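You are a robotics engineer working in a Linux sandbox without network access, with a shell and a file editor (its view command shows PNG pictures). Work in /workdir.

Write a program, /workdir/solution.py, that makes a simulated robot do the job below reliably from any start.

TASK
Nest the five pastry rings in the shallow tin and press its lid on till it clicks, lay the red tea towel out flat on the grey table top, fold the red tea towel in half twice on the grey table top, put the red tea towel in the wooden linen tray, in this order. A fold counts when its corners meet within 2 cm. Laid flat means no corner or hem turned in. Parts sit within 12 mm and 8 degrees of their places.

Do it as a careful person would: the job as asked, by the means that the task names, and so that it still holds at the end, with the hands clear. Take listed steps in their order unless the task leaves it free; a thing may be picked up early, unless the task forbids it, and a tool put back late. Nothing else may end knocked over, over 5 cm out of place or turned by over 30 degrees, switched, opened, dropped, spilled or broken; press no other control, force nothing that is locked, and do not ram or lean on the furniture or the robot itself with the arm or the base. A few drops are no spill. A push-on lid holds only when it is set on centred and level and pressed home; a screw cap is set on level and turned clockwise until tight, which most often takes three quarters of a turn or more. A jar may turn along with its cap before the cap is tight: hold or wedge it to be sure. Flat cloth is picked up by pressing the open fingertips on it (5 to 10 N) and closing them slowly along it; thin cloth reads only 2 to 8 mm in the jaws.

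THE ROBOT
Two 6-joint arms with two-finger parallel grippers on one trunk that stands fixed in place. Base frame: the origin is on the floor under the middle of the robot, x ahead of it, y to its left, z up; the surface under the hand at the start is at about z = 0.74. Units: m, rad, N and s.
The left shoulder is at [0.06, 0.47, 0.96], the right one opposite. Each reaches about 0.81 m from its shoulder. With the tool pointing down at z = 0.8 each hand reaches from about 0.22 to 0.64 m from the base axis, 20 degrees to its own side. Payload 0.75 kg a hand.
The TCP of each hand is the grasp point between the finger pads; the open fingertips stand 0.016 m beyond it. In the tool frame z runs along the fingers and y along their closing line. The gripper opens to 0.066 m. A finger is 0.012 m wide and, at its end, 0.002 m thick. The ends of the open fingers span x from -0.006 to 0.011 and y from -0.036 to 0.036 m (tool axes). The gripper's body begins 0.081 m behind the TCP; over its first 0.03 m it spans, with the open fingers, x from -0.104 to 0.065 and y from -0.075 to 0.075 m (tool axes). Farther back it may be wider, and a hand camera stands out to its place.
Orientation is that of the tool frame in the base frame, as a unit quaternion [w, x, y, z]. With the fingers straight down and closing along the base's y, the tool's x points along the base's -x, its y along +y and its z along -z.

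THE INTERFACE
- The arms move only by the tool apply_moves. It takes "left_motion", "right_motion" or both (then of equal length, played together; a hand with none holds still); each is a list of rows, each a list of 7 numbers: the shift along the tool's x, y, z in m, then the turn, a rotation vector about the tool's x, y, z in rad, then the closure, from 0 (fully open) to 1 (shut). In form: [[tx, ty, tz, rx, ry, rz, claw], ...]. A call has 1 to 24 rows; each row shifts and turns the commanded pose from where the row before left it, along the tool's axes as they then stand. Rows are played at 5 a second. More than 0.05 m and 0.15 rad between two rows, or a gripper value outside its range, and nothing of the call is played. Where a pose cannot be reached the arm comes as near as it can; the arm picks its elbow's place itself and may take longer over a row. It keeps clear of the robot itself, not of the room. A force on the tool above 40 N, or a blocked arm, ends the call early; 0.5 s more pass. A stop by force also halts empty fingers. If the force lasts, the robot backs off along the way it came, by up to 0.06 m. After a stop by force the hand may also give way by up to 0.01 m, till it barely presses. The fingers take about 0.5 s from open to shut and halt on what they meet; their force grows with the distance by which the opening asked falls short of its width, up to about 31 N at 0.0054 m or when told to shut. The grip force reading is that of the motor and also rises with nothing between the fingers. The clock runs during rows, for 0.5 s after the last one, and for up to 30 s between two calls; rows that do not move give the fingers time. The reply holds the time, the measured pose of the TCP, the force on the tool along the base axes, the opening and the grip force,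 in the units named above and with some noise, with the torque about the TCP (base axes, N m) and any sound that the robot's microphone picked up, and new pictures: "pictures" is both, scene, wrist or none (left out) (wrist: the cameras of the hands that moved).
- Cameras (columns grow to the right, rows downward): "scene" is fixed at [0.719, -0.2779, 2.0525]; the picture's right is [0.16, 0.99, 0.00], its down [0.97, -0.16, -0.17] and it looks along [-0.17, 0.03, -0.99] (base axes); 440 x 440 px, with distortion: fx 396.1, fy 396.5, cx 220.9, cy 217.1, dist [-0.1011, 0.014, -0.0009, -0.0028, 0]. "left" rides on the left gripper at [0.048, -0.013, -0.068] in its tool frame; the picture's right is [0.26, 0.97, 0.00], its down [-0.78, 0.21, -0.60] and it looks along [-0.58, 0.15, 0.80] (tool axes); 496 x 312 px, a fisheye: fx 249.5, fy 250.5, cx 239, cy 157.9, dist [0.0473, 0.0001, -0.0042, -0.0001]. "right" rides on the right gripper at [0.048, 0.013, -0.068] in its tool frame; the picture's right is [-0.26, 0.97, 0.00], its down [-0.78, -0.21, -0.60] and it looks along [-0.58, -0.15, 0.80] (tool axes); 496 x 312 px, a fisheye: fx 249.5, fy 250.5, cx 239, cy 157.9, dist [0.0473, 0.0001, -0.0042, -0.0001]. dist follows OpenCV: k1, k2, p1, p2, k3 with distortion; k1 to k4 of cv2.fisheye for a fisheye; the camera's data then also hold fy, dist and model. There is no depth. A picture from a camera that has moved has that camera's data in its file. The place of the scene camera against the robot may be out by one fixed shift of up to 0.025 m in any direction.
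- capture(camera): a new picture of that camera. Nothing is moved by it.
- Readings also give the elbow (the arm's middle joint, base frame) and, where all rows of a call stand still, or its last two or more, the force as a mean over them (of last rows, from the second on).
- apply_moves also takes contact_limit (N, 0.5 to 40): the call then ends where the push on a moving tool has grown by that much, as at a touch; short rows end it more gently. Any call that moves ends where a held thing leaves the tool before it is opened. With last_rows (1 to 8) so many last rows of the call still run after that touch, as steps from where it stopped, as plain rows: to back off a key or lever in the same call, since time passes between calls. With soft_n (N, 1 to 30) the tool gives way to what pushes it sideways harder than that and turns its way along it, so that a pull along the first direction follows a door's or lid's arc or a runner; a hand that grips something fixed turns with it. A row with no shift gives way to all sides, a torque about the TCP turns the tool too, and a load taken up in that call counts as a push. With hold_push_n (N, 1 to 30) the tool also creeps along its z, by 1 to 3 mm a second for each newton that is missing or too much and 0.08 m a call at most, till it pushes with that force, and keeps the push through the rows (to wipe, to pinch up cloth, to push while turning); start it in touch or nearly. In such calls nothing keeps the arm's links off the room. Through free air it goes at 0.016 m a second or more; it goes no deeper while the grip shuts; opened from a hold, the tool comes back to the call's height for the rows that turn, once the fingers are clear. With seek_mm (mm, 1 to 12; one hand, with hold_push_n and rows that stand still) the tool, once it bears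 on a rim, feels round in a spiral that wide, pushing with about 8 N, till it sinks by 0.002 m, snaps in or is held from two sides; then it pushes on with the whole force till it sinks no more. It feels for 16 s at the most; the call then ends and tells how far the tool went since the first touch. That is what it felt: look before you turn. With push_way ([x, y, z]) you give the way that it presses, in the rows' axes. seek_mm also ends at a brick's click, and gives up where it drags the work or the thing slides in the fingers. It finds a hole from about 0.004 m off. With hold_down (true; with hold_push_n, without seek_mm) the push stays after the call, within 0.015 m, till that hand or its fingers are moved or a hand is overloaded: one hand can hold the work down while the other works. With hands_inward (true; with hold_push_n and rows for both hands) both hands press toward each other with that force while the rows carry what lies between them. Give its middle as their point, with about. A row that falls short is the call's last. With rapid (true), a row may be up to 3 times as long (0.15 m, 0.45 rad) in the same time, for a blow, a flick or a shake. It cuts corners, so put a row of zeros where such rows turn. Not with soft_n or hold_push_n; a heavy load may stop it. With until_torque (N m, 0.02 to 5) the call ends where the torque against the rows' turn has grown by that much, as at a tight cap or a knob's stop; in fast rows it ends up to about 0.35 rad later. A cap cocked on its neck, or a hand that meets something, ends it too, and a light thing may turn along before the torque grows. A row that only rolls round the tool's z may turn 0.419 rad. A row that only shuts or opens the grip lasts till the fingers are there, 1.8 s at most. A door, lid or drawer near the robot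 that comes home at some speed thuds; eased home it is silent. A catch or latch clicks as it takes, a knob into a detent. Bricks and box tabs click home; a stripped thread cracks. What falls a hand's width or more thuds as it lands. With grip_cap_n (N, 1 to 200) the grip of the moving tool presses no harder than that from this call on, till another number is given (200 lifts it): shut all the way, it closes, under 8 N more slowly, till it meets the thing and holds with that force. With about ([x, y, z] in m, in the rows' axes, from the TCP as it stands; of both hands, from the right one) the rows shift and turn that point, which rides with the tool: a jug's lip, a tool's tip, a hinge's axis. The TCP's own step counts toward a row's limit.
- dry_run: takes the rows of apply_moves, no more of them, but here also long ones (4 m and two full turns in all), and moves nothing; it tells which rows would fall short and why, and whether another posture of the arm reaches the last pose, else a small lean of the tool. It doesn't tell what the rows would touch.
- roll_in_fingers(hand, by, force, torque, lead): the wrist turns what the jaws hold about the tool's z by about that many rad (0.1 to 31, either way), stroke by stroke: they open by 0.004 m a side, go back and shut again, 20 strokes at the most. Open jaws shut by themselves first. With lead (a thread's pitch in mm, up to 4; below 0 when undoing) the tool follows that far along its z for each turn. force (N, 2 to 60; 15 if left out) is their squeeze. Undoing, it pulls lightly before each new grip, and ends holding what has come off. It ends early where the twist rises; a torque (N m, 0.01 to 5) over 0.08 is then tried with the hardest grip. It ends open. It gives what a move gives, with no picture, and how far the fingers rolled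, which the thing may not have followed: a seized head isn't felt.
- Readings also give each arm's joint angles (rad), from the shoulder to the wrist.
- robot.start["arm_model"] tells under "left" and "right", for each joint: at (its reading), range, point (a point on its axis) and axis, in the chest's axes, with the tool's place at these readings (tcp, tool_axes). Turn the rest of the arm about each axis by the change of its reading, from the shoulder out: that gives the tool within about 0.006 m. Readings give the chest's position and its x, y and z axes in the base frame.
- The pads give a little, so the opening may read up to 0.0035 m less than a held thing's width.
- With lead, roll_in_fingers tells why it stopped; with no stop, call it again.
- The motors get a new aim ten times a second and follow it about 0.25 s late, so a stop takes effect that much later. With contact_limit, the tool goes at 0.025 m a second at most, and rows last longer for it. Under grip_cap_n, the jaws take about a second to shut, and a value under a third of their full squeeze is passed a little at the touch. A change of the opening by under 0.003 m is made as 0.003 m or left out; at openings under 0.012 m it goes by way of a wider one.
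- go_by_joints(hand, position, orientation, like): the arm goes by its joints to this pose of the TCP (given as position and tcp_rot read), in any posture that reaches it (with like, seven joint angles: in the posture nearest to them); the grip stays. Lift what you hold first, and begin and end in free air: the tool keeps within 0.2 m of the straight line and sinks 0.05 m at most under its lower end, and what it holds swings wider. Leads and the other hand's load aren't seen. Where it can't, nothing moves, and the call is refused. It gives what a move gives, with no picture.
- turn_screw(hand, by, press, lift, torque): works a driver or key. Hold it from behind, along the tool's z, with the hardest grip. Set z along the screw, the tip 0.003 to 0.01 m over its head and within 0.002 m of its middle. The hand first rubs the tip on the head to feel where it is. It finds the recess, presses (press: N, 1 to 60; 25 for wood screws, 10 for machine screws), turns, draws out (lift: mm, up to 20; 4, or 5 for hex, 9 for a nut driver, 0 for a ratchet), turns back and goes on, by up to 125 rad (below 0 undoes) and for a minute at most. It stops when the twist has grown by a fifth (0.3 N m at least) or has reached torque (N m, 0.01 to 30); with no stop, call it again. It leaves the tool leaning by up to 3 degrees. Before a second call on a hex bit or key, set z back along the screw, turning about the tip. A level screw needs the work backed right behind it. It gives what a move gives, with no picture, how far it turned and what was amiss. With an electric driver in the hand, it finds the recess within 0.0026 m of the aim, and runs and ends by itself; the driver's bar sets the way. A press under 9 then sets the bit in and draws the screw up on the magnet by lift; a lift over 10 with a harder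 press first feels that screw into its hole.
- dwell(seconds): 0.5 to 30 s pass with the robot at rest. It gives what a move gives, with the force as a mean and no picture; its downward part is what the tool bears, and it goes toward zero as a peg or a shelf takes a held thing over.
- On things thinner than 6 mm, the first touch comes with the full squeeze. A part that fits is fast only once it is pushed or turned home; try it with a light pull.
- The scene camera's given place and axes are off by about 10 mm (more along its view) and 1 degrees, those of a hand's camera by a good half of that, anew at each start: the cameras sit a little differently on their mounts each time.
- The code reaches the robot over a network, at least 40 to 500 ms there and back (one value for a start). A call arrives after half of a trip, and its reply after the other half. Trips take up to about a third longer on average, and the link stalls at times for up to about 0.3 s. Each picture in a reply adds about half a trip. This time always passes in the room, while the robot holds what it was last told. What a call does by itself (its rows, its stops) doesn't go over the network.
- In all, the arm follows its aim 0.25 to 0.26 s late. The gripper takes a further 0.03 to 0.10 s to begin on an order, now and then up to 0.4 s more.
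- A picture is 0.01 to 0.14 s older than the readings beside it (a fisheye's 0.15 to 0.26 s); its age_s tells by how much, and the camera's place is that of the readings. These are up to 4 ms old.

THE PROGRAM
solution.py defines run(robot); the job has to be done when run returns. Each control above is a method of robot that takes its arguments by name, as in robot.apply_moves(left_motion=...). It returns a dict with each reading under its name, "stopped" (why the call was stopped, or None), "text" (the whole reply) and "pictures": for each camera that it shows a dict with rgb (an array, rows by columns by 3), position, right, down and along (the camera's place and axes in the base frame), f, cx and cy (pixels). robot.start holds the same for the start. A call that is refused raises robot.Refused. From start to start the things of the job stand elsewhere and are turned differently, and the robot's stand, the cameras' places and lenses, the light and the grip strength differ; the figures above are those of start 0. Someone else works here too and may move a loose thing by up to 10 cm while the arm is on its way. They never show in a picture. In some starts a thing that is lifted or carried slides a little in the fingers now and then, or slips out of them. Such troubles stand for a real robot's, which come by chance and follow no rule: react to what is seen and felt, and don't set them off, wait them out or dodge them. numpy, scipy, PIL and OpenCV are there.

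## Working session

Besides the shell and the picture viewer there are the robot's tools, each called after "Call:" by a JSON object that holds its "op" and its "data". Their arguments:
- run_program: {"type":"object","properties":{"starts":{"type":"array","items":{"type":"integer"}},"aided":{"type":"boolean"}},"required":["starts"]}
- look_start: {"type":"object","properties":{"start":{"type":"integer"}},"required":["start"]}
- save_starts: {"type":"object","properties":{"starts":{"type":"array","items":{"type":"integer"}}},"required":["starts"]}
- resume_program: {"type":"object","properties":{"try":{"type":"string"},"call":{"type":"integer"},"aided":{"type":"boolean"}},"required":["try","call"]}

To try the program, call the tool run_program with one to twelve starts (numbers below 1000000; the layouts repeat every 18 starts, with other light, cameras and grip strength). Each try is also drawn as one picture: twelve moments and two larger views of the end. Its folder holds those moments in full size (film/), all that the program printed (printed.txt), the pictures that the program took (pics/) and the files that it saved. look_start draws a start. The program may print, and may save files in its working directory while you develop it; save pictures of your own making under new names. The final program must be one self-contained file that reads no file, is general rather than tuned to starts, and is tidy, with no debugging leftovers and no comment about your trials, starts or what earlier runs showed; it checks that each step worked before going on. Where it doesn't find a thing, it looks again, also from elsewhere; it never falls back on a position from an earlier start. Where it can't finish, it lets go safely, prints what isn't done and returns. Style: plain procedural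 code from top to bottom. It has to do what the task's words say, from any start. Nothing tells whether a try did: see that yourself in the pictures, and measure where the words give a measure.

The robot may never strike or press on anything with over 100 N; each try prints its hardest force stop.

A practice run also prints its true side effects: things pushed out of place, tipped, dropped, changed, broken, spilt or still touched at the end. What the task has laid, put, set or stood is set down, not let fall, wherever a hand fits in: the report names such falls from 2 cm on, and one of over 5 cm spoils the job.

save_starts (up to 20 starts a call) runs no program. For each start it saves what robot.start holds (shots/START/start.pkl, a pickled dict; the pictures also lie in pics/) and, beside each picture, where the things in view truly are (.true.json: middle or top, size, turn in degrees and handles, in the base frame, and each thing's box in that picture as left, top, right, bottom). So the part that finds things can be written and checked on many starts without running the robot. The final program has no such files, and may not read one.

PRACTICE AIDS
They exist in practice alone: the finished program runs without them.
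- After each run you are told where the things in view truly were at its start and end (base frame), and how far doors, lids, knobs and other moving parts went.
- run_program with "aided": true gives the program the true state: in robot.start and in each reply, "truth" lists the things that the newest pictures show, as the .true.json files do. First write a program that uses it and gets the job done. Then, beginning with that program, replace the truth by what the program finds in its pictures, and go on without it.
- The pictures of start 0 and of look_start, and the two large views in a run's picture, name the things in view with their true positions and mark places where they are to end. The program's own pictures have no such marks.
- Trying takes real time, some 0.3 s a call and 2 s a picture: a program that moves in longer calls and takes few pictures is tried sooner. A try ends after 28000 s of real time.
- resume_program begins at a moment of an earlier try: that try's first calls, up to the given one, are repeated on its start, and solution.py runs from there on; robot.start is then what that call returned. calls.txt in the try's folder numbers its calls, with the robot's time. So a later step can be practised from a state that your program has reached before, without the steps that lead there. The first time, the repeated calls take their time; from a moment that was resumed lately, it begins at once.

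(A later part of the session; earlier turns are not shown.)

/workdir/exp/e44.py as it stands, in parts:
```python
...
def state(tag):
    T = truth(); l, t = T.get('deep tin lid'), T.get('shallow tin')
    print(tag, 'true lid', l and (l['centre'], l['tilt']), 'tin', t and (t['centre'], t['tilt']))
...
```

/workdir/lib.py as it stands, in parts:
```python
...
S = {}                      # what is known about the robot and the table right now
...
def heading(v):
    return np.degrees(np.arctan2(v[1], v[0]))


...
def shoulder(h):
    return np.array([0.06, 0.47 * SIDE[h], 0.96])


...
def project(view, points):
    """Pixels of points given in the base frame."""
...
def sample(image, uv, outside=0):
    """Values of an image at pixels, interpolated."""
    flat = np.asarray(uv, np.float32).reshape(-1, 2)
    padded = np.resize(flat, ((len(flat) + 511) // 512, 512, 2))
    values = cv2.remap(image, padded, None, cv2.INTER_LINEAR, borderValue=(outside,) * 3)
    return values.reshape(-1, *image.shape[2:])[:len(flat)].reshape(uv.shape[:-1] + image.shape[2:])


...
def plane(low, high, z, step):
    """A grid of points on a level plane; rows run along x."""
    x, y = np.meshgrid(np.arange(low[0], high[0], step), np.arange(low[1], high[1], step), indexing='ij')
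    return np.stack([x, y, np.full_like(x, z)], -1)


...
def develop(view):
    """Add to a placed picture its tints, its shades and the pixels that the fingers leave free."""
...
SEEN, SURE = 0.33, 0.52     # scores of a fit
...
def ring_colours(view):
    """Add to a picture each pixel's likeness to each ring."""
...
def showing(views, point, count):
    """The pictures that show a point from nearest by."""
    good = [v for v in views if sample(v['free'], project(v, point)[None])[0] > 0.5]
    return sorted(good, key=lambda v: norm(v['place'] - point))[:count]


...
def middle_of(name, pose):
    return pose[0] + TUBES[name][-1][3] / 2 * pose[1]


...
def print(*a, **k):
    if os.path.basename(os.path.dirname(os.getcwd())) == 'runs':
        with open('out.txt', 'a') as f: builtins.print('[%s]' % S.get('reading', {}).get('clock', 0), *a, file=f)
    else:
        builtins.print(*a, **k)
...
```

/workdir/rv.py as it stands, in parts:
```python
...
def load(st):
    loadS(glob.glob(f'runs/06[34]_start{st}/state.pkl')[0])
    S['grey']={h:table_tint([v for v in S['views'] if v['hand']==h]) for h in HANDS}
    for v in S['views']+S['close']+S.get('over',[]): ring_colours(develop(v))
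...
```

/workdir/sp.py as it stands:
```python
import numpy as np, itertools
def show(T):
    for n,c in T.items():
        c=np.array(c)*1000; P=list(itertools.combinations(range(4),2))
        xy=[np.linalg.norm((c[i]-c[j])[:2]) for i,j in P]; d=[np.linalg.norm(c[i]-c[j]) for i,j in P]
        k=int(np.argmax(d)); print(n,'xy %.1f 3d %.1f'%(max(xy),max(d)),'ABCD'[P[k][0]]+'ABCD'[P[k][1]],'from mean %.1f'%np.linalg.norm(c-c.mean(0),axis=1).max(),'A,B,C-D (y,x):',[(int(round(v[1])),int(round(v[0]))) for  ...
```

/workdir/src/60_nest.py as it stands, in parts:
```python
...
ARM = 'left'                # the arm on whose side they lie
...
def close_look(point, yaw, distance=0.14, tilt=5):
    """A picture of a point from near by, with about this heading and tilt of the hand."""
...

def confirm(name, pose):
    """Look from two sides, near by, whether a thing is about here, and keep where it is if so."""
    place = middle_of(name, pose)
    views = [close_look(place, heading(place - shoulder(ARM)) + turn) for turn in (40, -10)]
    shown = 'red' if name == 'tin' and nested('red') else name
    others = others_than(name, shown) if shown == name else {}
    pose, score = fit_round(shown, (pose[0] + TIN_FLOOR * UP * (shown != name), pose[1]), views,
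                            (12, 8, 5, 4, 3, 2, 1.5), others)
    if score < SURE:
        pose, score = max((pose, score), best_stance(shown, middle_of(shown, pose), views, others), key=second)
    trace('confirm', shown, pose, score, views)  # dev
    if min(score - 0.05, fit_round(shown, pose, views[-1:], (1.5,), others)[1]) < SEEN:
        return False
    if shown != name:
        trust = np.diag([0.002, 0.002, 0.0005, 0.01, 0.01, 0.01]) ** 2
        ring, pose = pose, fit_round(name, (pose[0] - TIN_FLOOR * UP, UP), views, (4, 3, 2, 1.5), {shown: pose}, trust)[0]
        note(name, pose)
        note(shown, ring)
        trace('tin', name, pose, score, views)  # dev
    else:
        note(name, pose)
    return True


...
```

```bash
cd /workdir; python3 - <<'E'
p='src/60_nest.py'; s=open(p).read()
s=s.replace('''def confirm(name, pose):
    """Look from two sides, near by, whether a thing is about here, and keep where it is if so."""
    place = middle_of(name, pose)
    views = [close_look(place, heading(place - shoulder(ARM)) + turn) for turn in (40, -10)]
''','''def is_towel(place, view):
    """Whether a picture shows the red of the towel about this point, whose checks can pass for the edges of metal."""
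    return sample(view['red'], project(view, plane(place - 0.018, place + 0.018, place[2], 0.003))).mean() > 0.3


def confirm(name, pose):
    """Look from two sides, near by, whether a thing is about here, and keep where it is if so."""
    place = middle_of(name, pose)
    try:
        views = [close_look(place, heading(place - shoulder(ARM)) + turn) for turn in (40, -10)]
    except Trouble:
        return False
''')
s=s.replace('''others)[1]) < SEEN:
        return False
    if shown != name:''','''others)[1]) < SEEN:
        return False
    if name == 'lid' and all(is_towel(middle_of(name, pose), view) for view in views):
        return False
    if shown != name:''')
open(p,'w').write(s)
E
./build.sh; cat > t200.py <<'E'
import pickle, glob
import numpy as np
from lib import *
def red(place, view): return sample(view['red'], project(view, plane(place - 0.018, place + 0.018, place[2], 0.003))).mean()
for f in sorted(glob.glob('runs/127_start*/state.pkl'))+['runs/137_start87/state.pkl']:
    st=pickle.load(open(f,'rb')); S.update(st)
    for t in st.get('trace',[]):
        if t['what']=='confirm' and (t['name']=='lid' or '137' in f):
            try:
                vs=[ring_colours(develop(dict(v))) for v in t['views']]
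                print(f[5:17],t['name'],round(t['score'],2),[round(float(red(middle_of(t['name'],t['pose']),v)),2) for v in vs])
            except Exception as e: print(f,'ERR',e)
views=pickle.load(open('/tmp/v87.pkl','rb'))
for p in ([0.496,-0.073,0.76],[0.353,-0.045,0.775],[0.44,-0.12,0.77],[0.397,-0.002,0.77]):
    p=np.array(p); print(p,[round(float(red(p,v)),2) for v in showing(views,p,4)])
E
python3 t200.py; python3 lint.py; grep -n "raise Trouble" src/[1-5]*.py
```

```text
127_start61/ lid 0.57 [0.0, 0.0]
127_start62/ lid 0.47 [0.0, 0.0]
127_start64/ lid 0.51 [0.0, 0.0]
127_start65/ lid 0.52 [0.0, 0.0]
127_start67/ lid 0.54 [0.0, 0.0]
127_start69/ lid 0.5 [0.0, 0.0]
127_start70/ lid 0.63 [0.0, 0.0]
127_start71/ lid 0.52 [0.0, 0.0]
127_start72/ lid 0.48 [0.0, 0.0]
137_start87/ tin 0.33 [0.79, 0.8]
137_start87/ tin 0.3 [0.0, 0.0]
137_start87/ tin 0.27 [0.0, 0.0]
[ 0.496 -0.073  0.76 ] [0.82, 0.79, 0.75, 0.75]
[ 0.353 -0.045  0.775] [0.42, 0.29, 0.49, 0.47]
[ 0.44 -0.12  0.77] [0.91, 0.9, 0.93, 0.89]
[ 0.397 -0.002  0.77 ] [0.0, 0.0, 0.0, 0.0]
unused settle_both {'R'}
unused bear_down {'R'}
unused scrape {'p'}
unused top set()
long []
src/20_motion.py:167:        raise Trouble('a place is out of reach')
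src/40_calib.py:141:    raise Trouble('the hand cameras could not be calibrated')
```

```bash
cd /workdir; cp solution.py final_v3.py; rm -rf src_ctx26b; cp -r src src_ctx26b; diff final_v2.py final_v3.py; grep -c "dev" solution.py
```

```text
996a997,1001
> def is_towel(place, view):
>     """Whether a picture shows the red of the towel about this point, whose checks can pass for the edges of metal."""
>     return sample(view['red'], project(view, plane(place - 0.018, place + 0.018, place[2], 0.003))).mean() > 0.3
> 
> 
1000c1005,1008
<     views = [close_look(place, heading(place - shoulder(ARM)) + turn) for turn in (40, -10)]
---
>     try:
>         views = [close_look(place, heading(place - shoulder(ARM)) + turn) for turn in (40, -10)]
>     except Trouble:
>         return False
1008a1017,1018
>     if name == 'lid' and all(is_towel(middle_of(name, pose), view) for view in views):
>         return False
1956c1966
<     tails = {'left': (0.046, 0.025), 'right': (0.045, 0.043)}
---
>     tails = {'left': (0.046, 0.025), 'right': (0.044, 0.046)}
2028c2038
<     ends = {h: within('right', corner, ahead, 0.02, 0.024) + starts[h] - starts['right'] for h in HANDS}
---
>     ends = {h: within('right', corner, ahead, 0.0185, 0.024) + starts[h] - starts['right'] for h in HANDS}
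3
```

Call:
{"op": "run_program", "data": {"starts": [97,98,99,100,101,102,103,104,105,106,107,108], "aided": false}}

```text
start 97: the program ran to its end; ended at 456 s after 191 calls; force stops 0; side effects: none; picture: runs/138_start97/film.png
truly, at the start (base frame, m): shallow tin middle [0.401, 0.094, 0.759], turned -3.0 degrees; purple pastry ring middle [0.465, 0.269, 0.767], turned 14.0 degrees; blue pastry ring middle [0.29, 0.167, 0.767], turned -96.0 degrees; green pastry ring middle [0.25, 0.262, 0.767], turned -18.0 degrees; yellow pastry ring middle [0.323, 0.269, 0.767], turned -131.0 degrees; red pastry ring middle [0.487, 0.156, 0.767], turned 73.0 degrees; deep tin lid middle [0.595, 0.187, 0.775], turned 37.0 degrees; red tea towel middle [0.437, -0.121, 0.757], its own corners [[0.315, -0.047, 0.77], [0.35, -0.241, 0.741], [0.578, -0.209, 0.755], [0.561, -0.054, 0.741]], 25% lying open; grey table top top [0.598, -0.123, 0.74], turned -90.0 degrees; linen tray top [0.422, -0.475, 0.746], turned -81.0 degrees; pastry board middle [0.378, 0.187, 0.746], turned -90.0 degrees; wooden linen tray middle [0.422, -0.475, 0.757], turned -81.0 degrees; wooden coaster middle [0.614, 0.172, 0.744], turned -68.0 degrees
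truly, at the end (base frame, m): shallow tin middle [0.405, 0.114, 0.759], turned -6.0 degrees; purple pastry ring middle [0.406, 0.117, 0.771], turned -5.0 degrees; blue pastry ring middle [0.405, 0.118, 0.771], turned -89.0 degrees; green pastry ring middle [0.405, 0.117, 0.771], turned -13.0 degrees; yellow pastry ring middle [0.406, 0.116, 0.771], turned -140.0 degrees; red pastry ring middle [0.404, 0.114, 0.771], turned 64.0 degrees; deep tin lid middle [0.374, 0.19, 0.779], turned 25.0 degrees; red tea towel middle [0.437, -0.121, 0.757], its own corners [[0.315, -0.047, 0.77], [0.35, -0.241, 0.741], [0.578, -0.209, 0.755], [0.561, -0.054, 0.741]], 25% lying open; grey table top top [0.598, -0.123, 0.74], turned -90.0 degrees; linen tray top [0.422, -0.475, 0.746], turned -81.0 degrees; pastry board middle [0.378, 0.187, 0.746], turned -90.0 degrees; wooden linen tray middle [0.422, -0.475, 0.757], turned -81.0 degrees; wooden coaster middle [0.614, 0.172, 0.744], turned -67.0 degrees; blue washing tub middle [0.632, 0.391, 0.772], turned -90.0 degrees
Stopped because the tin part was not found. Not done: press the lid on, lay the towel flat, fold it twice, put it in the tray.

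start 98: the program ran to its end; ended at 785 s after 347 calls; force stops 0; side effects: none; picture: runs/138_start98/film.png
truly, at the start (base frame, m): shallow tin middle [0.366, 0.179, 0.759], turned -88.0 degrees; purple pastry ring middle [0.493, 0.307, 0.767], turned 92.0 degrees; blue pastry ring middle [0.278, 0.152, 0.767], turned 23.0 degrees; green pastry ring middle [0.437, 0.336, 0.762], turned 56.0 degrees; yellow pastry ring middle [0.27, 0.272, 0.767], turned -86.0 degrees; red pastry ring middle [0.499, 0.171, 0.767], turned -44.0 degrees; deep tin lid middle [0.632, 0.175, 0.773], turned -2.0 degrees; red tea towel middle [0.437, -0.071, 0.757], its own corners [[0.315, 0.003, 0.77], [0.35, -0.191, 0.741], [0.578, -0.159, 0.755], [0.561, -0.004, 0.741]], 25% lying open; grey table top top [0.598, -0.073, 0.74], turned -90.0 degrees; linen tray top [0.421, -0.427, 0.746], turned -108.0 degrees; pastry board middle [0.364, 0.224, 0.746], turned -88.0 degrees; wooden coaster middle [0.572, 0.179, 0.744], turned -100.0 degrees; blue washing tub middle [0.64, 0.438, 0.772], turned -89.0 degrees
truly, at the end (base frame, m): deep tin lid middle [0.369, 0.176, 0.784], turned 14.0 degrees; red tea towel middle [0.42, -0.415, 0.751], its own corners [[0.553, -0.355, 0.75], [0.558, -0.357, 0.752], [0.541, -0.361, 0.756], [0.552, -0.354, 0.747]], 26% lying open; grey table top top [0.598, -0.073, 0.74], turned -90.0 degrees; linen tray top [0.422, -0.422, 0.746], turned -100.0 degrees; pastry board middle [0.364, 0.223, 0.746], turned -88.0 degrees; wooden linen tray middle [0.422, -0.422, 0.757], turned -100.0 degrees; wooden coaster middle [0.57, 0.178, 0.744], turned -99.0 degrees

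start 99: the program ran to its end; ended at 860 s after 355 calls; force stops 0; side effects: none; picture: runs/138_start99/film.png
truly, at the start (base frame, m): shallow tin middle [0.371, 0.085, 0.757], turned -116.0 degrees; purple pastry ring middle [0.408, 0.191, 0.767], turned 13.0 degrees; blue pastry ring middle [0.28, 0.094, 0.767], turned -166.0 degrees; green pastry ring middle [0.308, 0.259, 0.767], turned -14.0 degrees; yellow pastry ring middle [0.332, 0.179, 0.767], turned -163.0 degrees; red pastry ring middle [0.502, 0.132, 0.767], turned 20.0 degrees; deep tin lid middle [0.632, 0.151, 0.772], turned -173.0 degrees; red tea towel middle [0.437, -0.121, 0.757], its own corners [[0.315, -0.047, 0.77], [0.35, -0.241, 0.741], [0.578, -0.209, 0.755], [0.561, -0.054, 0.741]], 25% lying open; grey table top top [0.598, -0.123, 0.74], turned -90.0 degrees; linen tray top [0.411, -0.522, 0.746], turned -81.0 degrees; pastry board middle [0.378, 0.187, 0.746], turned -90.0 degrees; wooden coaster middle [0.62, 0.2, 0.744], turned -119.0 degrees; wooden linen tray middle [0.411, -0.522, 0.757], turned -81.0 degrees; blue washing tub middle [0.586, 0.382, 0.772], turned -91.0 degrees
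truly, at the end (base frame, m): shallow tin middle [0.369, 0.111, 0.759], turned -109.0 degrees; deep tin lid middle [0.369, 0.111, 0.784], turned 137.0 degrees; red tea towel middle [0.411, -0.511, 0.751], its own corners [[0.526, -0.421, 0.749], [0.524, -0.418, 0.75], [0.537, -0.438, 0.75], [0.533, -0.421, 0.747]], 27% lying open; grey table top top [0.598, -0.123, 0.74], turned -90.0 degrees; linen tray top [0.411, -0.522, 0.746], turned -81.0 degrees; pastry board middle [0.378, 0.187, 0.746], turned -90.0 degrees; wooden linen tray middle [0.411, -0.522, 0.757], turned -81.0 degrees; blue washing tub middle [0.586, 0.382, 0.772], turned -91.0 degrees; wooden coaster middle [0.619, 0.201, 0.744], turned -119.0 degrees

start 100: the program ran to its end; ended at 888 s after 380 calls; force stops 0; side effects: none; picture: runs/138_start100/film.png
truly, at the start (base frame, m): shallow tin middle [0.297, 0.083, 0.757], turned -64.0 degrees; purple pastry ring middle [0.306, 0.219, 0.767], turned -155.0 degrees; blue pastry ring middle [0.301, 0.168, 0.767], turned -133.0 degrees; green pastry ring middle [0.281, 0.278, 0.767], turned -109.0 degrees; yellow pastry ring middle [0.389, 0.269, 0.767], turned 112.0 degrees; red pastry ring middle [0.476, 0.136, 0.767], turned -92.0 degrees; deep tin lid middle [0.636, 0.139, 0.773], turned -176.0 degrees; red tea towel middle [0.437, -0.121, 0.757], its own corners [[0.315, -0.048, 0.77], [0.35, -0.241, 0.741], [0.578, -0.209, 0.755], [0.561, -0.054, 0.741]], 25% lying open; grey table top top [0.598, -0.123, 0.74], turned -90.0 degrees; linen tray top [0.455, -0.428, 0.746], turned -114.0 degrees; pastry board middle [0.382, 0.183, 0.746], turned -92.0 degrees; wooden coaster middle [0.61, 0.193, 0.744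], turned -71.0 degrees; wooden linen tray middle [0.455, -0.428, 0.757], turned -114.0 degrees
truly, at the end (base frame, m): shallow tin middle [0.286, 0.11, 0.759], turned -66.0 degrees; deep tin lid middle [0.286, 0.11, 0.784], turned 122.0 degrees; red tea towel middle [0.443, -0.453, 0.752], its own corners [[0.561, -0.398, 0.749], [0.566, -0.388, 0.757], [0.581, -0.407, 0.747], [0.564, -0.397, 0.747]], 26% lying open; grey table top top [0.598, -0.123, 0.74], turned -90.0 degrees; linen tray top [0.453, -0.428, 0.746], turned -100.0 degrees; pastry board middle [0.382, 0.183, 0.746], turned -91.0 degrees; wooden linen tray middle [0.453, -0.428, 0.757], turned -100.0 degrees; wooden coaster middle [0.608, 0.196, 0.744], turned -70.0 degrees; blue washing tub middle [0.645, 0.383, 0.772], turned -92.0 degrees

start 101: the program ran to its end; ended at 1022 s after 426 calls; force stops 0; side effects: none; picture: runs/138_start101/film.png
truly, at the start (base frame, m): shallow tin middle [0.332, 0.1, 0.759], turned 13.0 degrees; purple pastry ring middle [0.261, 0.174, 0.767], turned -63.0 degrees; blue pastry ring middle [0.249, 0.092, 0.767], turned -169.0 degrees; green pastry ring middle [0.375, 0.183, 0.767], turned -49.0 degrees; yellow pastry ring middle [0.377, 0.275, 0.762], turned -71.0 degrees; red pastry ring middle [0.484, 0.217, 0.767], turned 163.0 degrees; deep tin lid middle [0.629, 0.218, 0.771], turned -122.0 degrees; red tea towel middle [0.437, -0.121, 0.757], its own corners [[0.315, -0.047, 0.77], [0.35, -0.241, 0.741], [0.578, -0.209, 0.755], [0.561, -0.054, 0.741]], 25% lying open; grey table top top [0.598, -0.123, 0.74], turned -90.0 degrees; linen tray top [0.441, -0.479, 0.746], turned -88.0 degrees; pastry board middle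 [0.363, 0.165, 0.746], turned -92.0 degrees; wooden coaster middle [0.583, 0.167, 0.744], turned -92.0 degrees; blue washing tub middle [0.651, 0.38, 0.772], turned -91.0 degrees; wooden linen tray middle [0.441, -0.479, 0.757], turned -88.0 degrees
truly, at the end (base frame, m): shallow tin middle [0.33, 0.1, 0.759], turned 14.0 degrees; deep tin lid middle [0.33, 0.1, 0.784], turned -148.0 degrees; red tea towel middle [0.5, -0.141, 0.741], its own corners [[0.233, 0.012, 0.741], [0.282, -0.307, 0.741], [0.765, -0.299, 0.741], [0.741, 0.051, 0.741]], 100% lying open; grey table top top [0.598, -0.123, 0.74], turned -90.0 degrees; linen tray top [0.443, -0.507, 0.746], turned -88.0 degrees; pastry board middle [0.363, 0.165, 0.746], turned -92.0 degrees; wooden linen tray middle [0.443, -0.507, 0.757], turned -88.0 degrees; wooden coaster middle [0.583, 0.167, 0.744], turned -92.0 degrees; blue washing tub middle [0.651, 0.38, 0.772], turned -91.0 degrees
Stopped because the towel would not lie flat. Not done: lay the towel flat, fold it twice, put it in the tray.

start 102: the program ran to its end; ended at 917 s after 345 calls; force stops 0; side effects: none; picture: runs/138_start102/film.png
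truly, at the start (base frame, m): shallow tin middle [0.381, 0.109, 0.759], turned 143.0 degrees; purple pastry ring middle [0.295, 0.259, 0.767], turned -95.0 degrees; blue pastry ring middle [0.294, 0.105, 0.767], turned 61.0 degrees; green pastry ring middle [0.239, 0.279, 0.763], turned -2.0 degrees; yellow pastry ring middle [0.378, 0.242, 0.767], turned 103.0 degrees; red pastry ring middle [0.262, 0.198, 0.767], turned 162.0 degrees; deep tin lid middle [0.567, 0.167, 0.775], turned -17.0 degrees; red tea towel middle [0.437, -0.121, 0.757], its own corners [[0.315, -0.047, 0.77], [0.35, -0.241, 0.741], [0.578, -0.209, 0.755], [0.561, -0.054, 0.741]], 25% lying open; grey table top top [0.598, -0.123, 0.74], turned -90.0 degrees; linen tray top [0.424, -0.471, 0.746], turned -84.0 degrees; pastry board middle [0.357, 0.174, 0.746], turned -94.0 degrees; wooden linen tray middle [0.424, -0.471, 0.757], turned -84.0 degrees
truly, at the end (base frame, m): shallow tin middle [0.382, 0.107, 0.759], turned 144.0 degrees; deep tin lid middle [0.382, 0.107, 0.784], turned -36.0 degrees; red tea towel middle [0.43, -0.461, 0.751], its own corners [[0.544, -0.366, 0.753], [0.547, -0.368, 0.759], [0.536, -0.377, 0.755], [0.543, -0.369, 0.747]], 27% lying open; grey table top top [0.598, -0.123, 0.74], turned -90.0 degrees; linen tray top [0.429, -0.466, 0.746], turned -86.0 degrees; pastry board middle [0.357, 0.174, 0.746], turned -94.0 degrees; wooden linen tray middle [0.429, -0.466, 0.757], turned -86.0 degrees; wooden coaster middle [0.591, 0.168, 0.744], turned -114.0 degrees; blue washing tub middle [0.605, 0.388, 0.772], turned -92.0 degrees

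start 103: the program ran to its end; ended at 872 s after 366 calls; force stops 0; side effects: none; picture: runs/138_start103/film.png
truly, at the start (base frame, m): shallow tin middle [0.378, 0.142, 0.759], turned -90.0 degrees; purple pastry ring middle [0.451, 0.268, 0.767], turned 160.0 degrees; blue pastry ring middle [0.286, 0.187, 0.767], turned -111.0 degrees; green pastry ring middle [0.247, 0.089, 0.762], turned 102.0 degrees; yellow pastry ring middle [0.368, 0.223, 0.767], turned 150.0 degrees; red pastry ring middle [0.498, 0.116, 0.767], turned -30.0 degrees; deep tin lid middle [0.547, 0.224, 0.771], turned 54.0 degrees; red tea towel middle [0.437, -0.121, 0.757], its own corners [[0.315, -0.047, 0.77], [0.35, -0.241, 0.741], [0.578, -0.209, 0.755], [0.561, -0.054, 0.741]], 25% lying open; grey table top top [0.598, -0.123, 0.74], turned -90.0 degrees; linen tray top [0.452, -0.434, 0.746], turned -78.0 degrees; pastry board middle [0.378, 0.187, 0.746], turned -90.0 degrees; wooden coaster middle [0.588, 0.167, 0.744], turned -90.0 degrees; wooden linen tray middle [0.452, -0.434, 0.757], turned -78.0 degrees
truly, at the end (base frame, m): shallow tin middle [0.379, 0.141, 0.759], turned -90.0 degrees; deep tin lid middle [0.379, 0.141, 0.784], turned 35.0 degrees; red tea towel middle [0.461, -0.459, 0.754], its own corners [[0.584, -0.389, 0.749], [0.588, -0.387, 0.75], [0.593, -0.384, 0.752], [0.579, -0.391, 0.747]], 24% lying open; grey table top top [0.598, -0.123, 0.74], turned -90.0 degrees; linen tray top [0.459, -0.435, 0.746], turned -84.0 degrees; pastry board middle [0.378, 0.187, 0.746], turned -90.0 degrees; wooden linen tray middle [0.459, -0.435, 0.757], turned -84.0 degrees; wooden coaster middle [0.588, 0.167, 0.744], turned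 -90.0 degrees; blue washing tub middle [0.63, 0.388, 0.772], turned -91.0 degrees

start 104: the program ran to its end; ended at 785 s after 360 calls; force stops 0; side effects: none; picture: runs/138_start104/film.png
truly, at the start (base frame, m): shallow tin middle [0.374, 0.133, 0.759], turned -91.0 degrees; purple pastry ring middle [0.454, 0.172, 0.767], turned 32.0 degrees; blue pastry ring middle [0.269, 0.157, 0.767], turned 13.0 degrees; green pastry ring middle [0.257, 0.238, 0.767], turned -57.0 degrees; yellow pastry ring middle [0.352, 0.262, 0.767], turned -173.0 degrees; red pastry ring middle [0.49, 0.081, 0.764], turned 83.0 degrees; deep tin lid middle [0.638, 0.173, 0.774], turned -11.0 degrees; red tea towel middle [0.437, -0.121, 0.758], its own corners [[0.315, -0.048, 0.77], [0.348, -0.216, 0.777], [0.578, -0.21, 0.755], [0.561, -0.054, 0.741]], 24% lying open; grey table top top [0.598, -0.123, 0.74], turned -90.0 degrees; linen tray top [0.414, -0.355, 0.746], turned -97.0 degrees; pastry board middle [0.374, 0.178, 0.746], turned -91.0 degrees; wooden linen tray middle [0.414, -0.355, 0.757], turned -97.0 degrees; wooden coaster middle [0.594, 0.201, 0.744], turned -122.0 degrees
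truly, at the end (base frame, m): shallow tin middle [0.378, 0.13, 0.759], turned -91.0 degrees; deep tin lid middle [0.378, 0.13, 0.784], turned -2.0 degrees; red tea towel middle [0.412, -0.35, 0.752], its own corners [[0.532, -0.27, 0.749], [0.531, -0.268, 0.759], [0.529, -0.279, 0.756], [0.537, -0.278, 0.747]], 26% lying open; grey table top top [0.598, -0.123, 0.74], turned -90.0 degrees; linen tray top [0.412, -0.354, 0.746], turned -91.0 degrees; pastry board middle [0.375, 0.178, 0.746], turned -91.0 degrees; wooden linen tray middle [0.412, -0.354, 0.757], turned -91.0 degrees; wooden coaster middle [0.592, 0.202, 0.744], turned -122.0 degrees; blue washing tub middle [0.625, 0.388, 0.772], turned -91.0 degrees

start 105: the program ran to its end; ended at 821 s after 359 calls; force stops 0; side effects: none; picture: runs/138_start105/film.png
truly, at the start (base frame, m): shallow tin middle [0.456, 0.101, 0.759], turned 179.0 degrees; purple pastry ring middle [0.363, 0.207, 0.767], turned -46.0 degrees; blue pastry ring middle [0.27, 0.276, 0.767], turned -2.0 degrees; green pastry ring middle [0.26, 0.215, 0.767], turned 21.0 degrees; yellow pastry ring middle [0.406, 0.296, 0.763], turned -48.0 degrees; red pastry ring middle [0.496, 0.221, 0.767], turned -50.0 degrees; deep tin lid middle [0.637, 0.16, 0.772], turned -2.0 degrees; red tea towel middle [0.437, -0.121, 0.757], its own corners [[0.315, -0.047, 0.77], [0.35, -0.241, 0.741], [0.578, -0.209, 0.755], [0.561, -0.054, 0.741]], 25% lying open; grey table top top [0.598, -0.123, 0.74], turned -90.0 degrees; linen tray top [0.446, -0.436, 0.746], turned -113.0 degrees; pastry board middle [0.378, 0.187, 0.746], turned -90.0 degrees; wooden coaster middle [0.608, 0.219, 0.744], turned -109.0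 degrees; blue washing tub middle [0.633, 0.384, 0.772], turned -91.0 degrees; wooden linen tray middle [0.446, -0.436, 0.757], turned -113.0 degrees
truly, at the end (base frame, m): shallow tin middle [0.462, 0.105, 0.759], turned -179.0 degrees; deep tin lid middle [0.462, 0.105, 0.784], turned -36.0 degrees; red tea towel middle [0.44, -0.453, 0.752], its own corners [[0.576, -0.4, 0.747], [0.569, -0.402, 0.75], [0.57, -0.413, 0.765], [0.561, -0.392, 0.747]], 26% lying open; grey table top top [0.598, -0.123, 0.74], turned -90.0 degrees; linen tray top [0.447, -0.431, 0.746], turned -100.0 degrees; pastry board middle [0.378, 0.187, 0.746], turned -90.0 degrees; wooden linen tray middle [0.447, -0.431, 0.757], turned -100.0 degrees; wooden coaster middle [0.606, 0.22, 0.744], turned -108.0 degrees; blue washing tub middle [0.633, 0.384, 0.772], turned -91.0 degrees

start 106: the program ran to its end; ended at 785 s after 340 calls; force stops 0; side effects: none; picture: runs/138_start106/film.png
truly, at the start (base frame, m): shallow tin middle [0.333, 0.114, 0.759], turned -31.0 degrees; purple pastry ring middle [0.502, 0.229, 0.767], turned 110.0 degrees; blue pastry ring middle [0.247, 0.171, 0.767], turned 131.0 degrees; green pastry ring middle [0.288, 0.285, 0.762], turned -79.0 degrees; yellow pastry ring middle [0.371, 0.253, 0.767], turned -59.0 degrees; red pastry ring middle [0.43, 0.143, 0.767], turned 97.0 degrees; deep tin lid middle [0.596, 0.162, 0.774], turned 77.0 degrees; red tea towel middle [0.437, -0.121, 0.757], its own corners [[0.315, -0.047, 0.77], [0.35, -0.241, 0.741], [0.578, -0.209, 0.755], [0.561, -0.054, 0.741]], 25% lying open; grey table top top [0.598, -0.123, 0.74], turned -90.0 degrees; linen tray top [0.458, -0.398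, 0.746], turned -73.0 degrees; pastry board middle [0.368, 0.168, 0.746], turned -95.0 degrees; wooden coaster middle [0.635, 0.17, 0.744], turned -125.0 degrees; wooden linen tray middle [0.458, -0.398, 0.757], turned -73.0 degrees
truly, at the end (base frame, m): shallow tin middle [0.334, 0.113, 0.759], turned -31.0 degrees; deep tin lid middle [0.334, 0.113, 0.784], turned 54.0 degrees; red tea towel middle [0.467, -0.401, 0.751], its own corners [[0.57, -0.294, 0.749], [0.573, -0.287, 0.752], [0.57, -0.304, 0.757], [0.558, -0.301, 0.747]], 26% lying open; grey table top top [0.598, -0.123, 0.74], turned -90.0 degrees; linen tray top [0.475, -0.396, 0.746], turned -86.0 degrees; pastry board middle [0.368, 0.168, 0.746], turned -95.0 degrees; wooden linen tray middle [0.475, -0.396, 0.757], turned -86.0 degrees; wooden coaster middle [0.634, 0.17, 0.744], turned -125.0 degrees; blue washing tub middle [0.636, 0.382, 0.772], turned -94.0 degrees

start 107: the program ran to its end; ended at 923 s after 367 calls; force stops 0; side effects: none; picture: runs/138_start107/film.png
truly, at the start (base frame, m): shallow tin middle [0.351, 0.115, 0.759], turned -113.0 degrees; purple pastry ring middle [0.408, 0.264, 0.767], turned 93.0 degrees; blue pastry ring middle [0.311, 0.223, 0.767], turned -107.0 degrees; green pastry ring middle [0.323, 0.294, 0.763], turned 176.0 degrees; yellow pastry ring middle [0.264, 0.131, 0.767], turned 3.0 degrees; red pastry ring middle [0.47, 0.163, 0.767], turned -60.0 degrees; deep tin lid middle [0.577, 0.113, 0.772], turned -107.0 degrees; red tea towel middle [0.437, -0.121, 0.757], its own corners [[0.315, -0.047, 0.77], [0.35, -0.241, 0.741], [0.578, -0.209, 0.755], [0.561, -0.054, 0.741]], 25% lying open; grey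 table top top [0.598, -0.123, 0.74], turned -90.0 degrees; linen tray top [0.403, -0.376, 0.746], turned -85.0 degrees; pastry board middle [0.378, 0.187, 0.746], turned -90.0 degrees; wooden coaster middle [0.607, 0.166, 0.744], turned -96.0 degrees; wooden linen tray middle [0.403, -0.376, 0.757], turned -85.0 degrees
truly, at the end (base frame, m): shallow tin middle [0.352, 0.111, 0.759], turned -113.0 degrees; deep tin lid middle [0.352, 0.111, 0.784], turned -123.0 degrees; red tea towel middle [0.411, -0.383, 0.751], its own corners [[0.529, -0.298, 0.749], [0.516, -0.31, 0.75], [0.522, -0.306, 0.757], [0.528, -0.298, 0.747]], 26% lying open; grey table top top [0.598, -0.123, 0.74], turned -90.0 degrees; linen tray top [0.409, -0.377, 0.746], turned -90.0 degrees; pastry board middle [0.378, 0.187, 0.746], turned -90.0 degrees; wooden linen tray middle [0.409, -0.377, 0.757], turned -90.0 degrees; wooden coaster middle [0.607, 0.167, 0.744], turned -96.0 degrees; blue washing tub middle [0.647, 0.385, 0.772], turned -90.0 degrees

start 108: the program ran to its end; ended at 1086 s after 472 calls; force stops 1, the hardest at 40 N; side effects: none; picture: runs/138_start108/film.png
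truly, at the start (base frame, m): shallow tin middle [0.339, 0.064, 0.759], turned 12.0 degrees; purple pastry ring middle [0.43, 0.159, 0.767], turned 83.0 degrees; blue pastry ring middle [0.223, 0.054, 0.767], turned -85.0 degrees; green pastry ring middle [0.226, 0.109, 0.767], turned 100.0 degrees; yellow pastry ring middle [0.298, 0.187, 0.767], turned 65.0 degrees; red pastry ring middle [0.439, 0.094, 0.767], turned 114.0 degrees; deep tin lid middle [0.594, 0.084, 0.772], turned 84.0 degrees; red tea towel middle [0.387, -0.171, 0.757], its own corners [[0.265, -0.097, 0.77], [0.3, -0.291, 0.741], [0.528, -0.259, 0.755], [0.511, -0.104, 0.741]], 25% lying open; grey table top top [0.548, -0.173, 0.74], turned -90.0 degrees; linen tray top [0.399, -0.49, 0.746], turned -100.0 degrees; pastry board middle [0.311, 0.111, 0.746], turned -85.0 degrees; wooden linen tray middle [0.399, -0.49, 0.757], turned -100.0 degrees; wooden coaster middle [0.548, 0.128, 0.744], turned -83.0 degrees
truly, at the end (base frame, m): shallow tin middle [0.351, 0.046, 0.759], turned 12.0 degrees; deep tin lid middle [0.351, 0.046, 0.784], turned 34.0 degrees; red tea towel middle [0.461, -0.211, 0.743], its own corners [[0.207, -0.047, 0.741], [0.235, -0.327, 0.741], [0.693, -0.399, 0.742], [0.717, -0.049, 0.741]], 91% lying open; grey table top top [0.548, -0.173, 0.74], turned -90.0 degrees; linen tray top [0.403, -0.485, 0.746], turned -93.0 degrees; wooden linen tray middle [0.403, -0.485, 0.757], turned -93.0 degrees; pastry board middle [0.311, 0.111, 0.746], turned -85.0 degrees; blue washing tub middle [0.536, 0.331, 0.772], turned -89.0 degrees; wooden coaster middle [0.548, 0.128, 0.744], turned -83.0 degrees
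Stopped because the towel would not lie flat. Not done: lay the towel flat, fold it twice, put it in the tray.
```

```bash
cd /workdir; cat > r138.py <<'E'
from sp import show
show({98:[[0.553, -0.355, 0.75], [0.558, -0.357, 0.752], [0.541, -0.361, 0.756], [0.552, -0.354, 0.747]],
99:[[0.526, -0.421, 0.749], [0.524, -0.418, 0.75], [0.537, -0.438, 0.75], [0.533, -0.421, 0.747]],
100:[[0.561, -0.398, 0.749], [0.566, -0.388, 0.757], [0.581, -0.407, 0.747], [0.564, -0.397, 0.747]],
102:[[0.544, -0.366, 0.753], [0.547, -0.368, 0.759], [0.536, -0.377, 0.755], [0.543, -0.369, 0.747]],
103:[[0.584, -0.389, 0.749], [0.588, -0.387, 0.75], [0.593, -0.384, 0.752], [0.579, -0.391, 0.747]],
104:[[0.532, -0.27, 0.749], [0.531, -0.268, 0.759], [0.529, -0.279, 0.756], [0.537, -0.278, 0.747]],
105:[[0.576, -0.4, 0.747], [0.569, -0.402, 0.75], [0.57, -0.413, 0.765], [0.561, -0.392, 0.747]],
106:[[0.57, -0.294, 0.749], [0.573, -0.287, 0.752], [0.57, -0.304, 0.757], [0.558, -0.301, 0.747]],
107:[[0.529, -0.298, 0.749], [0.516, -0.31, 0.75], [0.522, -0.306, 0.757], [0.528, -0.298, 0.747]]})
E
python3 r138.py; cat src/80_towel.py; ls runs/138_start97/pics | grep png | tail -60 | tr '\n' ' '
```

```text
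98 xy 17.5 3d 17.9 BC from mean 11.9 A,B,C-D (y,x): [(-1, 1), (-3, 6), (-7, -11)]
99 xy 23.9 3d 23.9 BC from mean 15.2 A,B,C-D (y,x): [(0, -7), (3, -9), (-17, 4)]
100 xy 24.2 3d 26.2 BC from mean 16.4 A,B,C-D (y,x): [(-1, -3), (9, 2), (-10, 17)]
102 xy 14.2 3d 14.8 BC from mean 9.7 A,B,C-D (y,x): [(3, 1), (1, 4), (-8, -7)]
103 xy 15.7 3d 16.4 CD from mean 8.3 A,B,C-D (y,x): [(2, 5), (4, 9), (7, 14)]
104 xy 11.7 3d 16.7 BD from mean 8.6 A,B,C-D (y,x): [(8, -5), (10, -6), (-1, -8)]
105 xy 22.8 3d 29.1 CD from mean 17.0 A,B,C-D (y,x): [(-8, 15), (-10, 8), (-21, 9)]
106 xy 20.5 3d 21.1 BD from mean 11.5 A,B,C-D (y,x): [(7, 12), (14, 15), (-3, 12)]
107 xy 17.7 3d 17.7 AB from mean 10.5 A,B,C-D (y,x): [(0, 1), (-12, -12), (-8, -6)]


# ---------------------------------------------------------------- spreading the towel

HALF_GRIP = 0.146           # half the distance of the hands that hold a short edge by its corners


def table_views(places, distance=0.33):
    return [look_from({'right': overhead_pose('right', at_height(place, TABLE), distance, yaw)})['right']
            for *place, yaw in places]


def find_tray():
    for shift in (0.0, 0.06):
        views = table_views([(0.42, -0.58, 0), (0.52 - shift, -0.42 - shift, 10), (0.33 + shift, -0.36 - shift, 10)])
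        tray = find_slab(TRAY, views, (0.1, -0.9), (0.8, -0.05))
        if tray:
            print('tray', tray[:2])  # dev
            return tray
    raise Trouble('the linen tray was not found')


def draw_tray(tray, distance):
    """Draw the tray so far to the left (or, below 0, to the right) with the fingertips inside its leading wall."""
    middle, yaw, _ = tray
    way = level(yaw + 90) * np.sign(level(yaw + 90)[1] * distance)
    start = at_height(middle + (TRAY[1] / 2 - 0.025) * way, TABLE + 0.017)
    end = start + 0.017 * way + [0, distance, 0]
    first, last = (reaching('right', point, 0) for point in (start, end))
    fly('right', first, 0.84, claw=1)
    travel({'right': [reaching('right', start + 0.017 * way, 0), last]}, speed=0.06)
    travel({'right': [(last[0] - 0.008 * way, last[1]), (last[0] - 0.008 * way + 0.07 * UP, last[1])]}, speed=0.1)


def clear_lane():
    """Choose where the towel is to lie, beside the board, and draw the tray out of the way."""
    rest_hand('left')
    left = min(*slab_corners(S['board'])[:, 1], S['things']['tin'][0][1] - 0.036, 0.11)
    S['lane'] = left - 0.03 - TOWEL[1] / 2
    home = tray = find_tray()
    for _ in range(3):
        overlap = slab_corners(tray)[:, 1].max() - (S['lane'] - TOWEL[1] / 2 - 0.045)
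        if overlap < 0:
            return
        draw_tray(tray, -overlap - 0.014)
        tray = find_tray()
        S['drawn'] = home[0][1] - tray[0][1]
    raise Trouble('the tray would not move aside')


def survey_lane():
    y = S['lane']
    views = table_views([(0.32, y + 0.08, 10), (0.62, y + 0.1, 30), (0.64, y - 0.1, 10), (0.36, y - 0.08, 0)], 0.3)
    S['charted'] = views  # dev
    return views, chart(views, (0.16, y - 0.3), (0.84, y + 0.26), step=0.002)


def draw_out_corners(corners):
    """Draw the two near corners of the crumpled towel apart so that they lie flat."""
    for h in ('right', 'left'):
        tip, inward, _ = see_corners({h: (corners[h], -45 * SIDE[h], 0)})[h]
        corners[h] = np.array([0.248, S['lane'] + 0.16 * SIDE[h], CLOTH_TOP])
        slide({h: (tip + 0.022 * level(inward), corners[h] + 0.022 * level(inward))})
        if h == 'right':
            move(h, *overhead_pose(h, corners[h], 0.19, 0))


def swing_out(near):
    """Swing the hanging towel away from the robot, and draw it back until it lies flat with its near edge here."""
    y, far, room, aside = S['lane'], near + 0.40, 0.5, 0.0
    while slack('left', *reaching('left', np.array([far, y + aside + HALF_GRIP, TABLE + 0.535]), 45, room)) < 0.22:
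        far, aside = (far, aside + 0.005) if aside < 0.02 else (far - 0.005, aside)
    carry([(0.32, y, TABLE + 0.15, 0)], HALF_GRIP)
    carry([(far - 0.28, y + aside, TABLE + 0.555, 0)], HALF_GRIP, room, rest=12)
    stroke = [(0.19, 0.555), (0.095, 0.55), (0.008, 0.54), (0.0, 0.535), (0.0, 0.495), (0.015, 0.41), (0.055, 0.34), (0.11, 0.28)]
    sweep([(far - back, y + aside, TABLE + z, 0) for back, z in stroke], HALF_GRIP, room)
    carry([(near + 0.135, y, TABLE + 0.13, 0), (near + 0.05, y, TABLE + 0.05, 0), (near + 0.036, y, TABLE + 0.03, 0),
           (near + 0.046, y, TABLE + 0.02, 0)], HALF_GRIP, speed=0.12)


def lay_near_corners(near):
    """Let go of the held corners and press them out flat. The right one is soft and tends to stand on its tip,
    so the inner finger first pins the cloth beside it and draws that in."""
    width = 0.036

    def pose(h, out, lean=0, opening=width):
        outward, angle = level(135 * SIDE[h]), np.radians(lean)
        pin = np.array([near + 0.046, S['lane'] + SIDE[h] * HALF_GRIP, TABLE + 0.002]) + out * outward
        return leaning(h, pin + opening / 2 * (np.cos(angle) * outward + np.sin(angle) * UP), [45 * SIDE[h]], 135 * SIDE[h], lean)

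    pinning = pose('right', 0, 20, 0)
    press = bear_down({'right': pinning}, 4)['right'] - pinning[0]
    open_outward({h: level(135 * SIDE[h]) for h in HANDS}, width)
    travel({'right': [(p + press, R) for p, R in (pose('right', -0.022, 20), pose('right', -0.022))]}, speed=0.06)
    starts = {'left': pose('left', -0.004), 'right': pose('right', -0.022)}
    aims = bear_down(starts, 4)
    travel({h: [(aims[h] + (pose(h, 0.006)[0] - p), pose(h, 0.006)[1])] for h, (p, R) in starts.items()}, speed=0.06)
    travel({h: [(tool(h)[0] + 0.06 * UP, tool(h)[1])] for h in HANDS}, speed=0.1)


def measure_flat(plan):
    """The four corners of the towel, from the near left one round, and whether it lies flat between them."""
    outline = towel_outline(plan)
    found = [find_corner(plan, outermost(outline, way + 180), way, 0.03) for way in (-45, 45, 135, -135)]
    corners = np.array([tip for tip, _, _ in found])
    sides = norm(corners - np.roll(corners, -1, axis=0))
    tucked = [blunt(outline, way, plan['step']) for _, way, _ in found]
    area = len(outline) * plan['step'] ** 2 / TOWEL.prod()
    print('flat?', corners[:, :2].round(3).tolist(), 'sides', sides.round(3), 'tucked', tucked, 'area %.2f' % area, 'scores', np.round([f[2] for f in found], 2))  # dev
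    return corners, bool(np.all(sides > TOWEL[[1, 0, 1, 0]] - 0.025) and not any(tucked) and area > 0.94)


def spread_towel():
    """Lay the towel out flat. Returns its corners."""
    S['tag'] = 'flatten'  # dev
    views, plan = survey_lane()
    near = np.clip(find_back(views) - TOWEL[0] - 0.035, 0.215, 0.25)
    for _ in range(6):
        outline = towel_outline(plan)
        corners = {h: outermost(outline, 135 * SIDE[h]) for h in HANDS}
        if norm(corners['left'] - corners['right']) < 0.28:
            draw_out_corners(corners)
        grip_corners({h: (corners[h], -45 * SIDE[h], 0) for h in HANDS}, {'left': 45, 'right': -45})
        try:
            swing_out(near)
            lay_near_corners(near)
        except Slip:
            put_cloth_down()
        rest_hand('left')
        _, plan = survey_lane()
        towel_truth('flat near %.3f' % near)  # dev
        corners, flat = measure_flat(plan)
        if flat:
            return corners
    raise Trouble('the towel would not lie flat')
102_left.png 103_left.png 104_left.png 110_left.png 111_left.png 112_left.png 120_left.png 121_left.png 127_left.png 128_left.png 129_left.png 139_left.png 140_left.png 142_left.png 147_left.png 148_left.png 149_left.png 151_left.png 152_left.png 164_left.png 165_left.png 166_left.png 168_left.png 177_left.png 179_left.png 180_left.png 181_left.png 182_left.png 183_left.png 184_left.png 185_left.png 188_left.png 189_left.png 190_left.png 191_left.png 192_left.png 193_left.png 195_left.png 196_left.png 197_left.png 198_left.png 199_left.png 200_left.png 201_left.png 202_left.png 204_left.png 205_left.png 206_left.png 207_left.png 208_left.png 209_left.png 210_left.png 212_left.png 213_left.png 214_left.png 215_left.png 216_left.png 217_left.png 218_left.png 225_left.png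 
```

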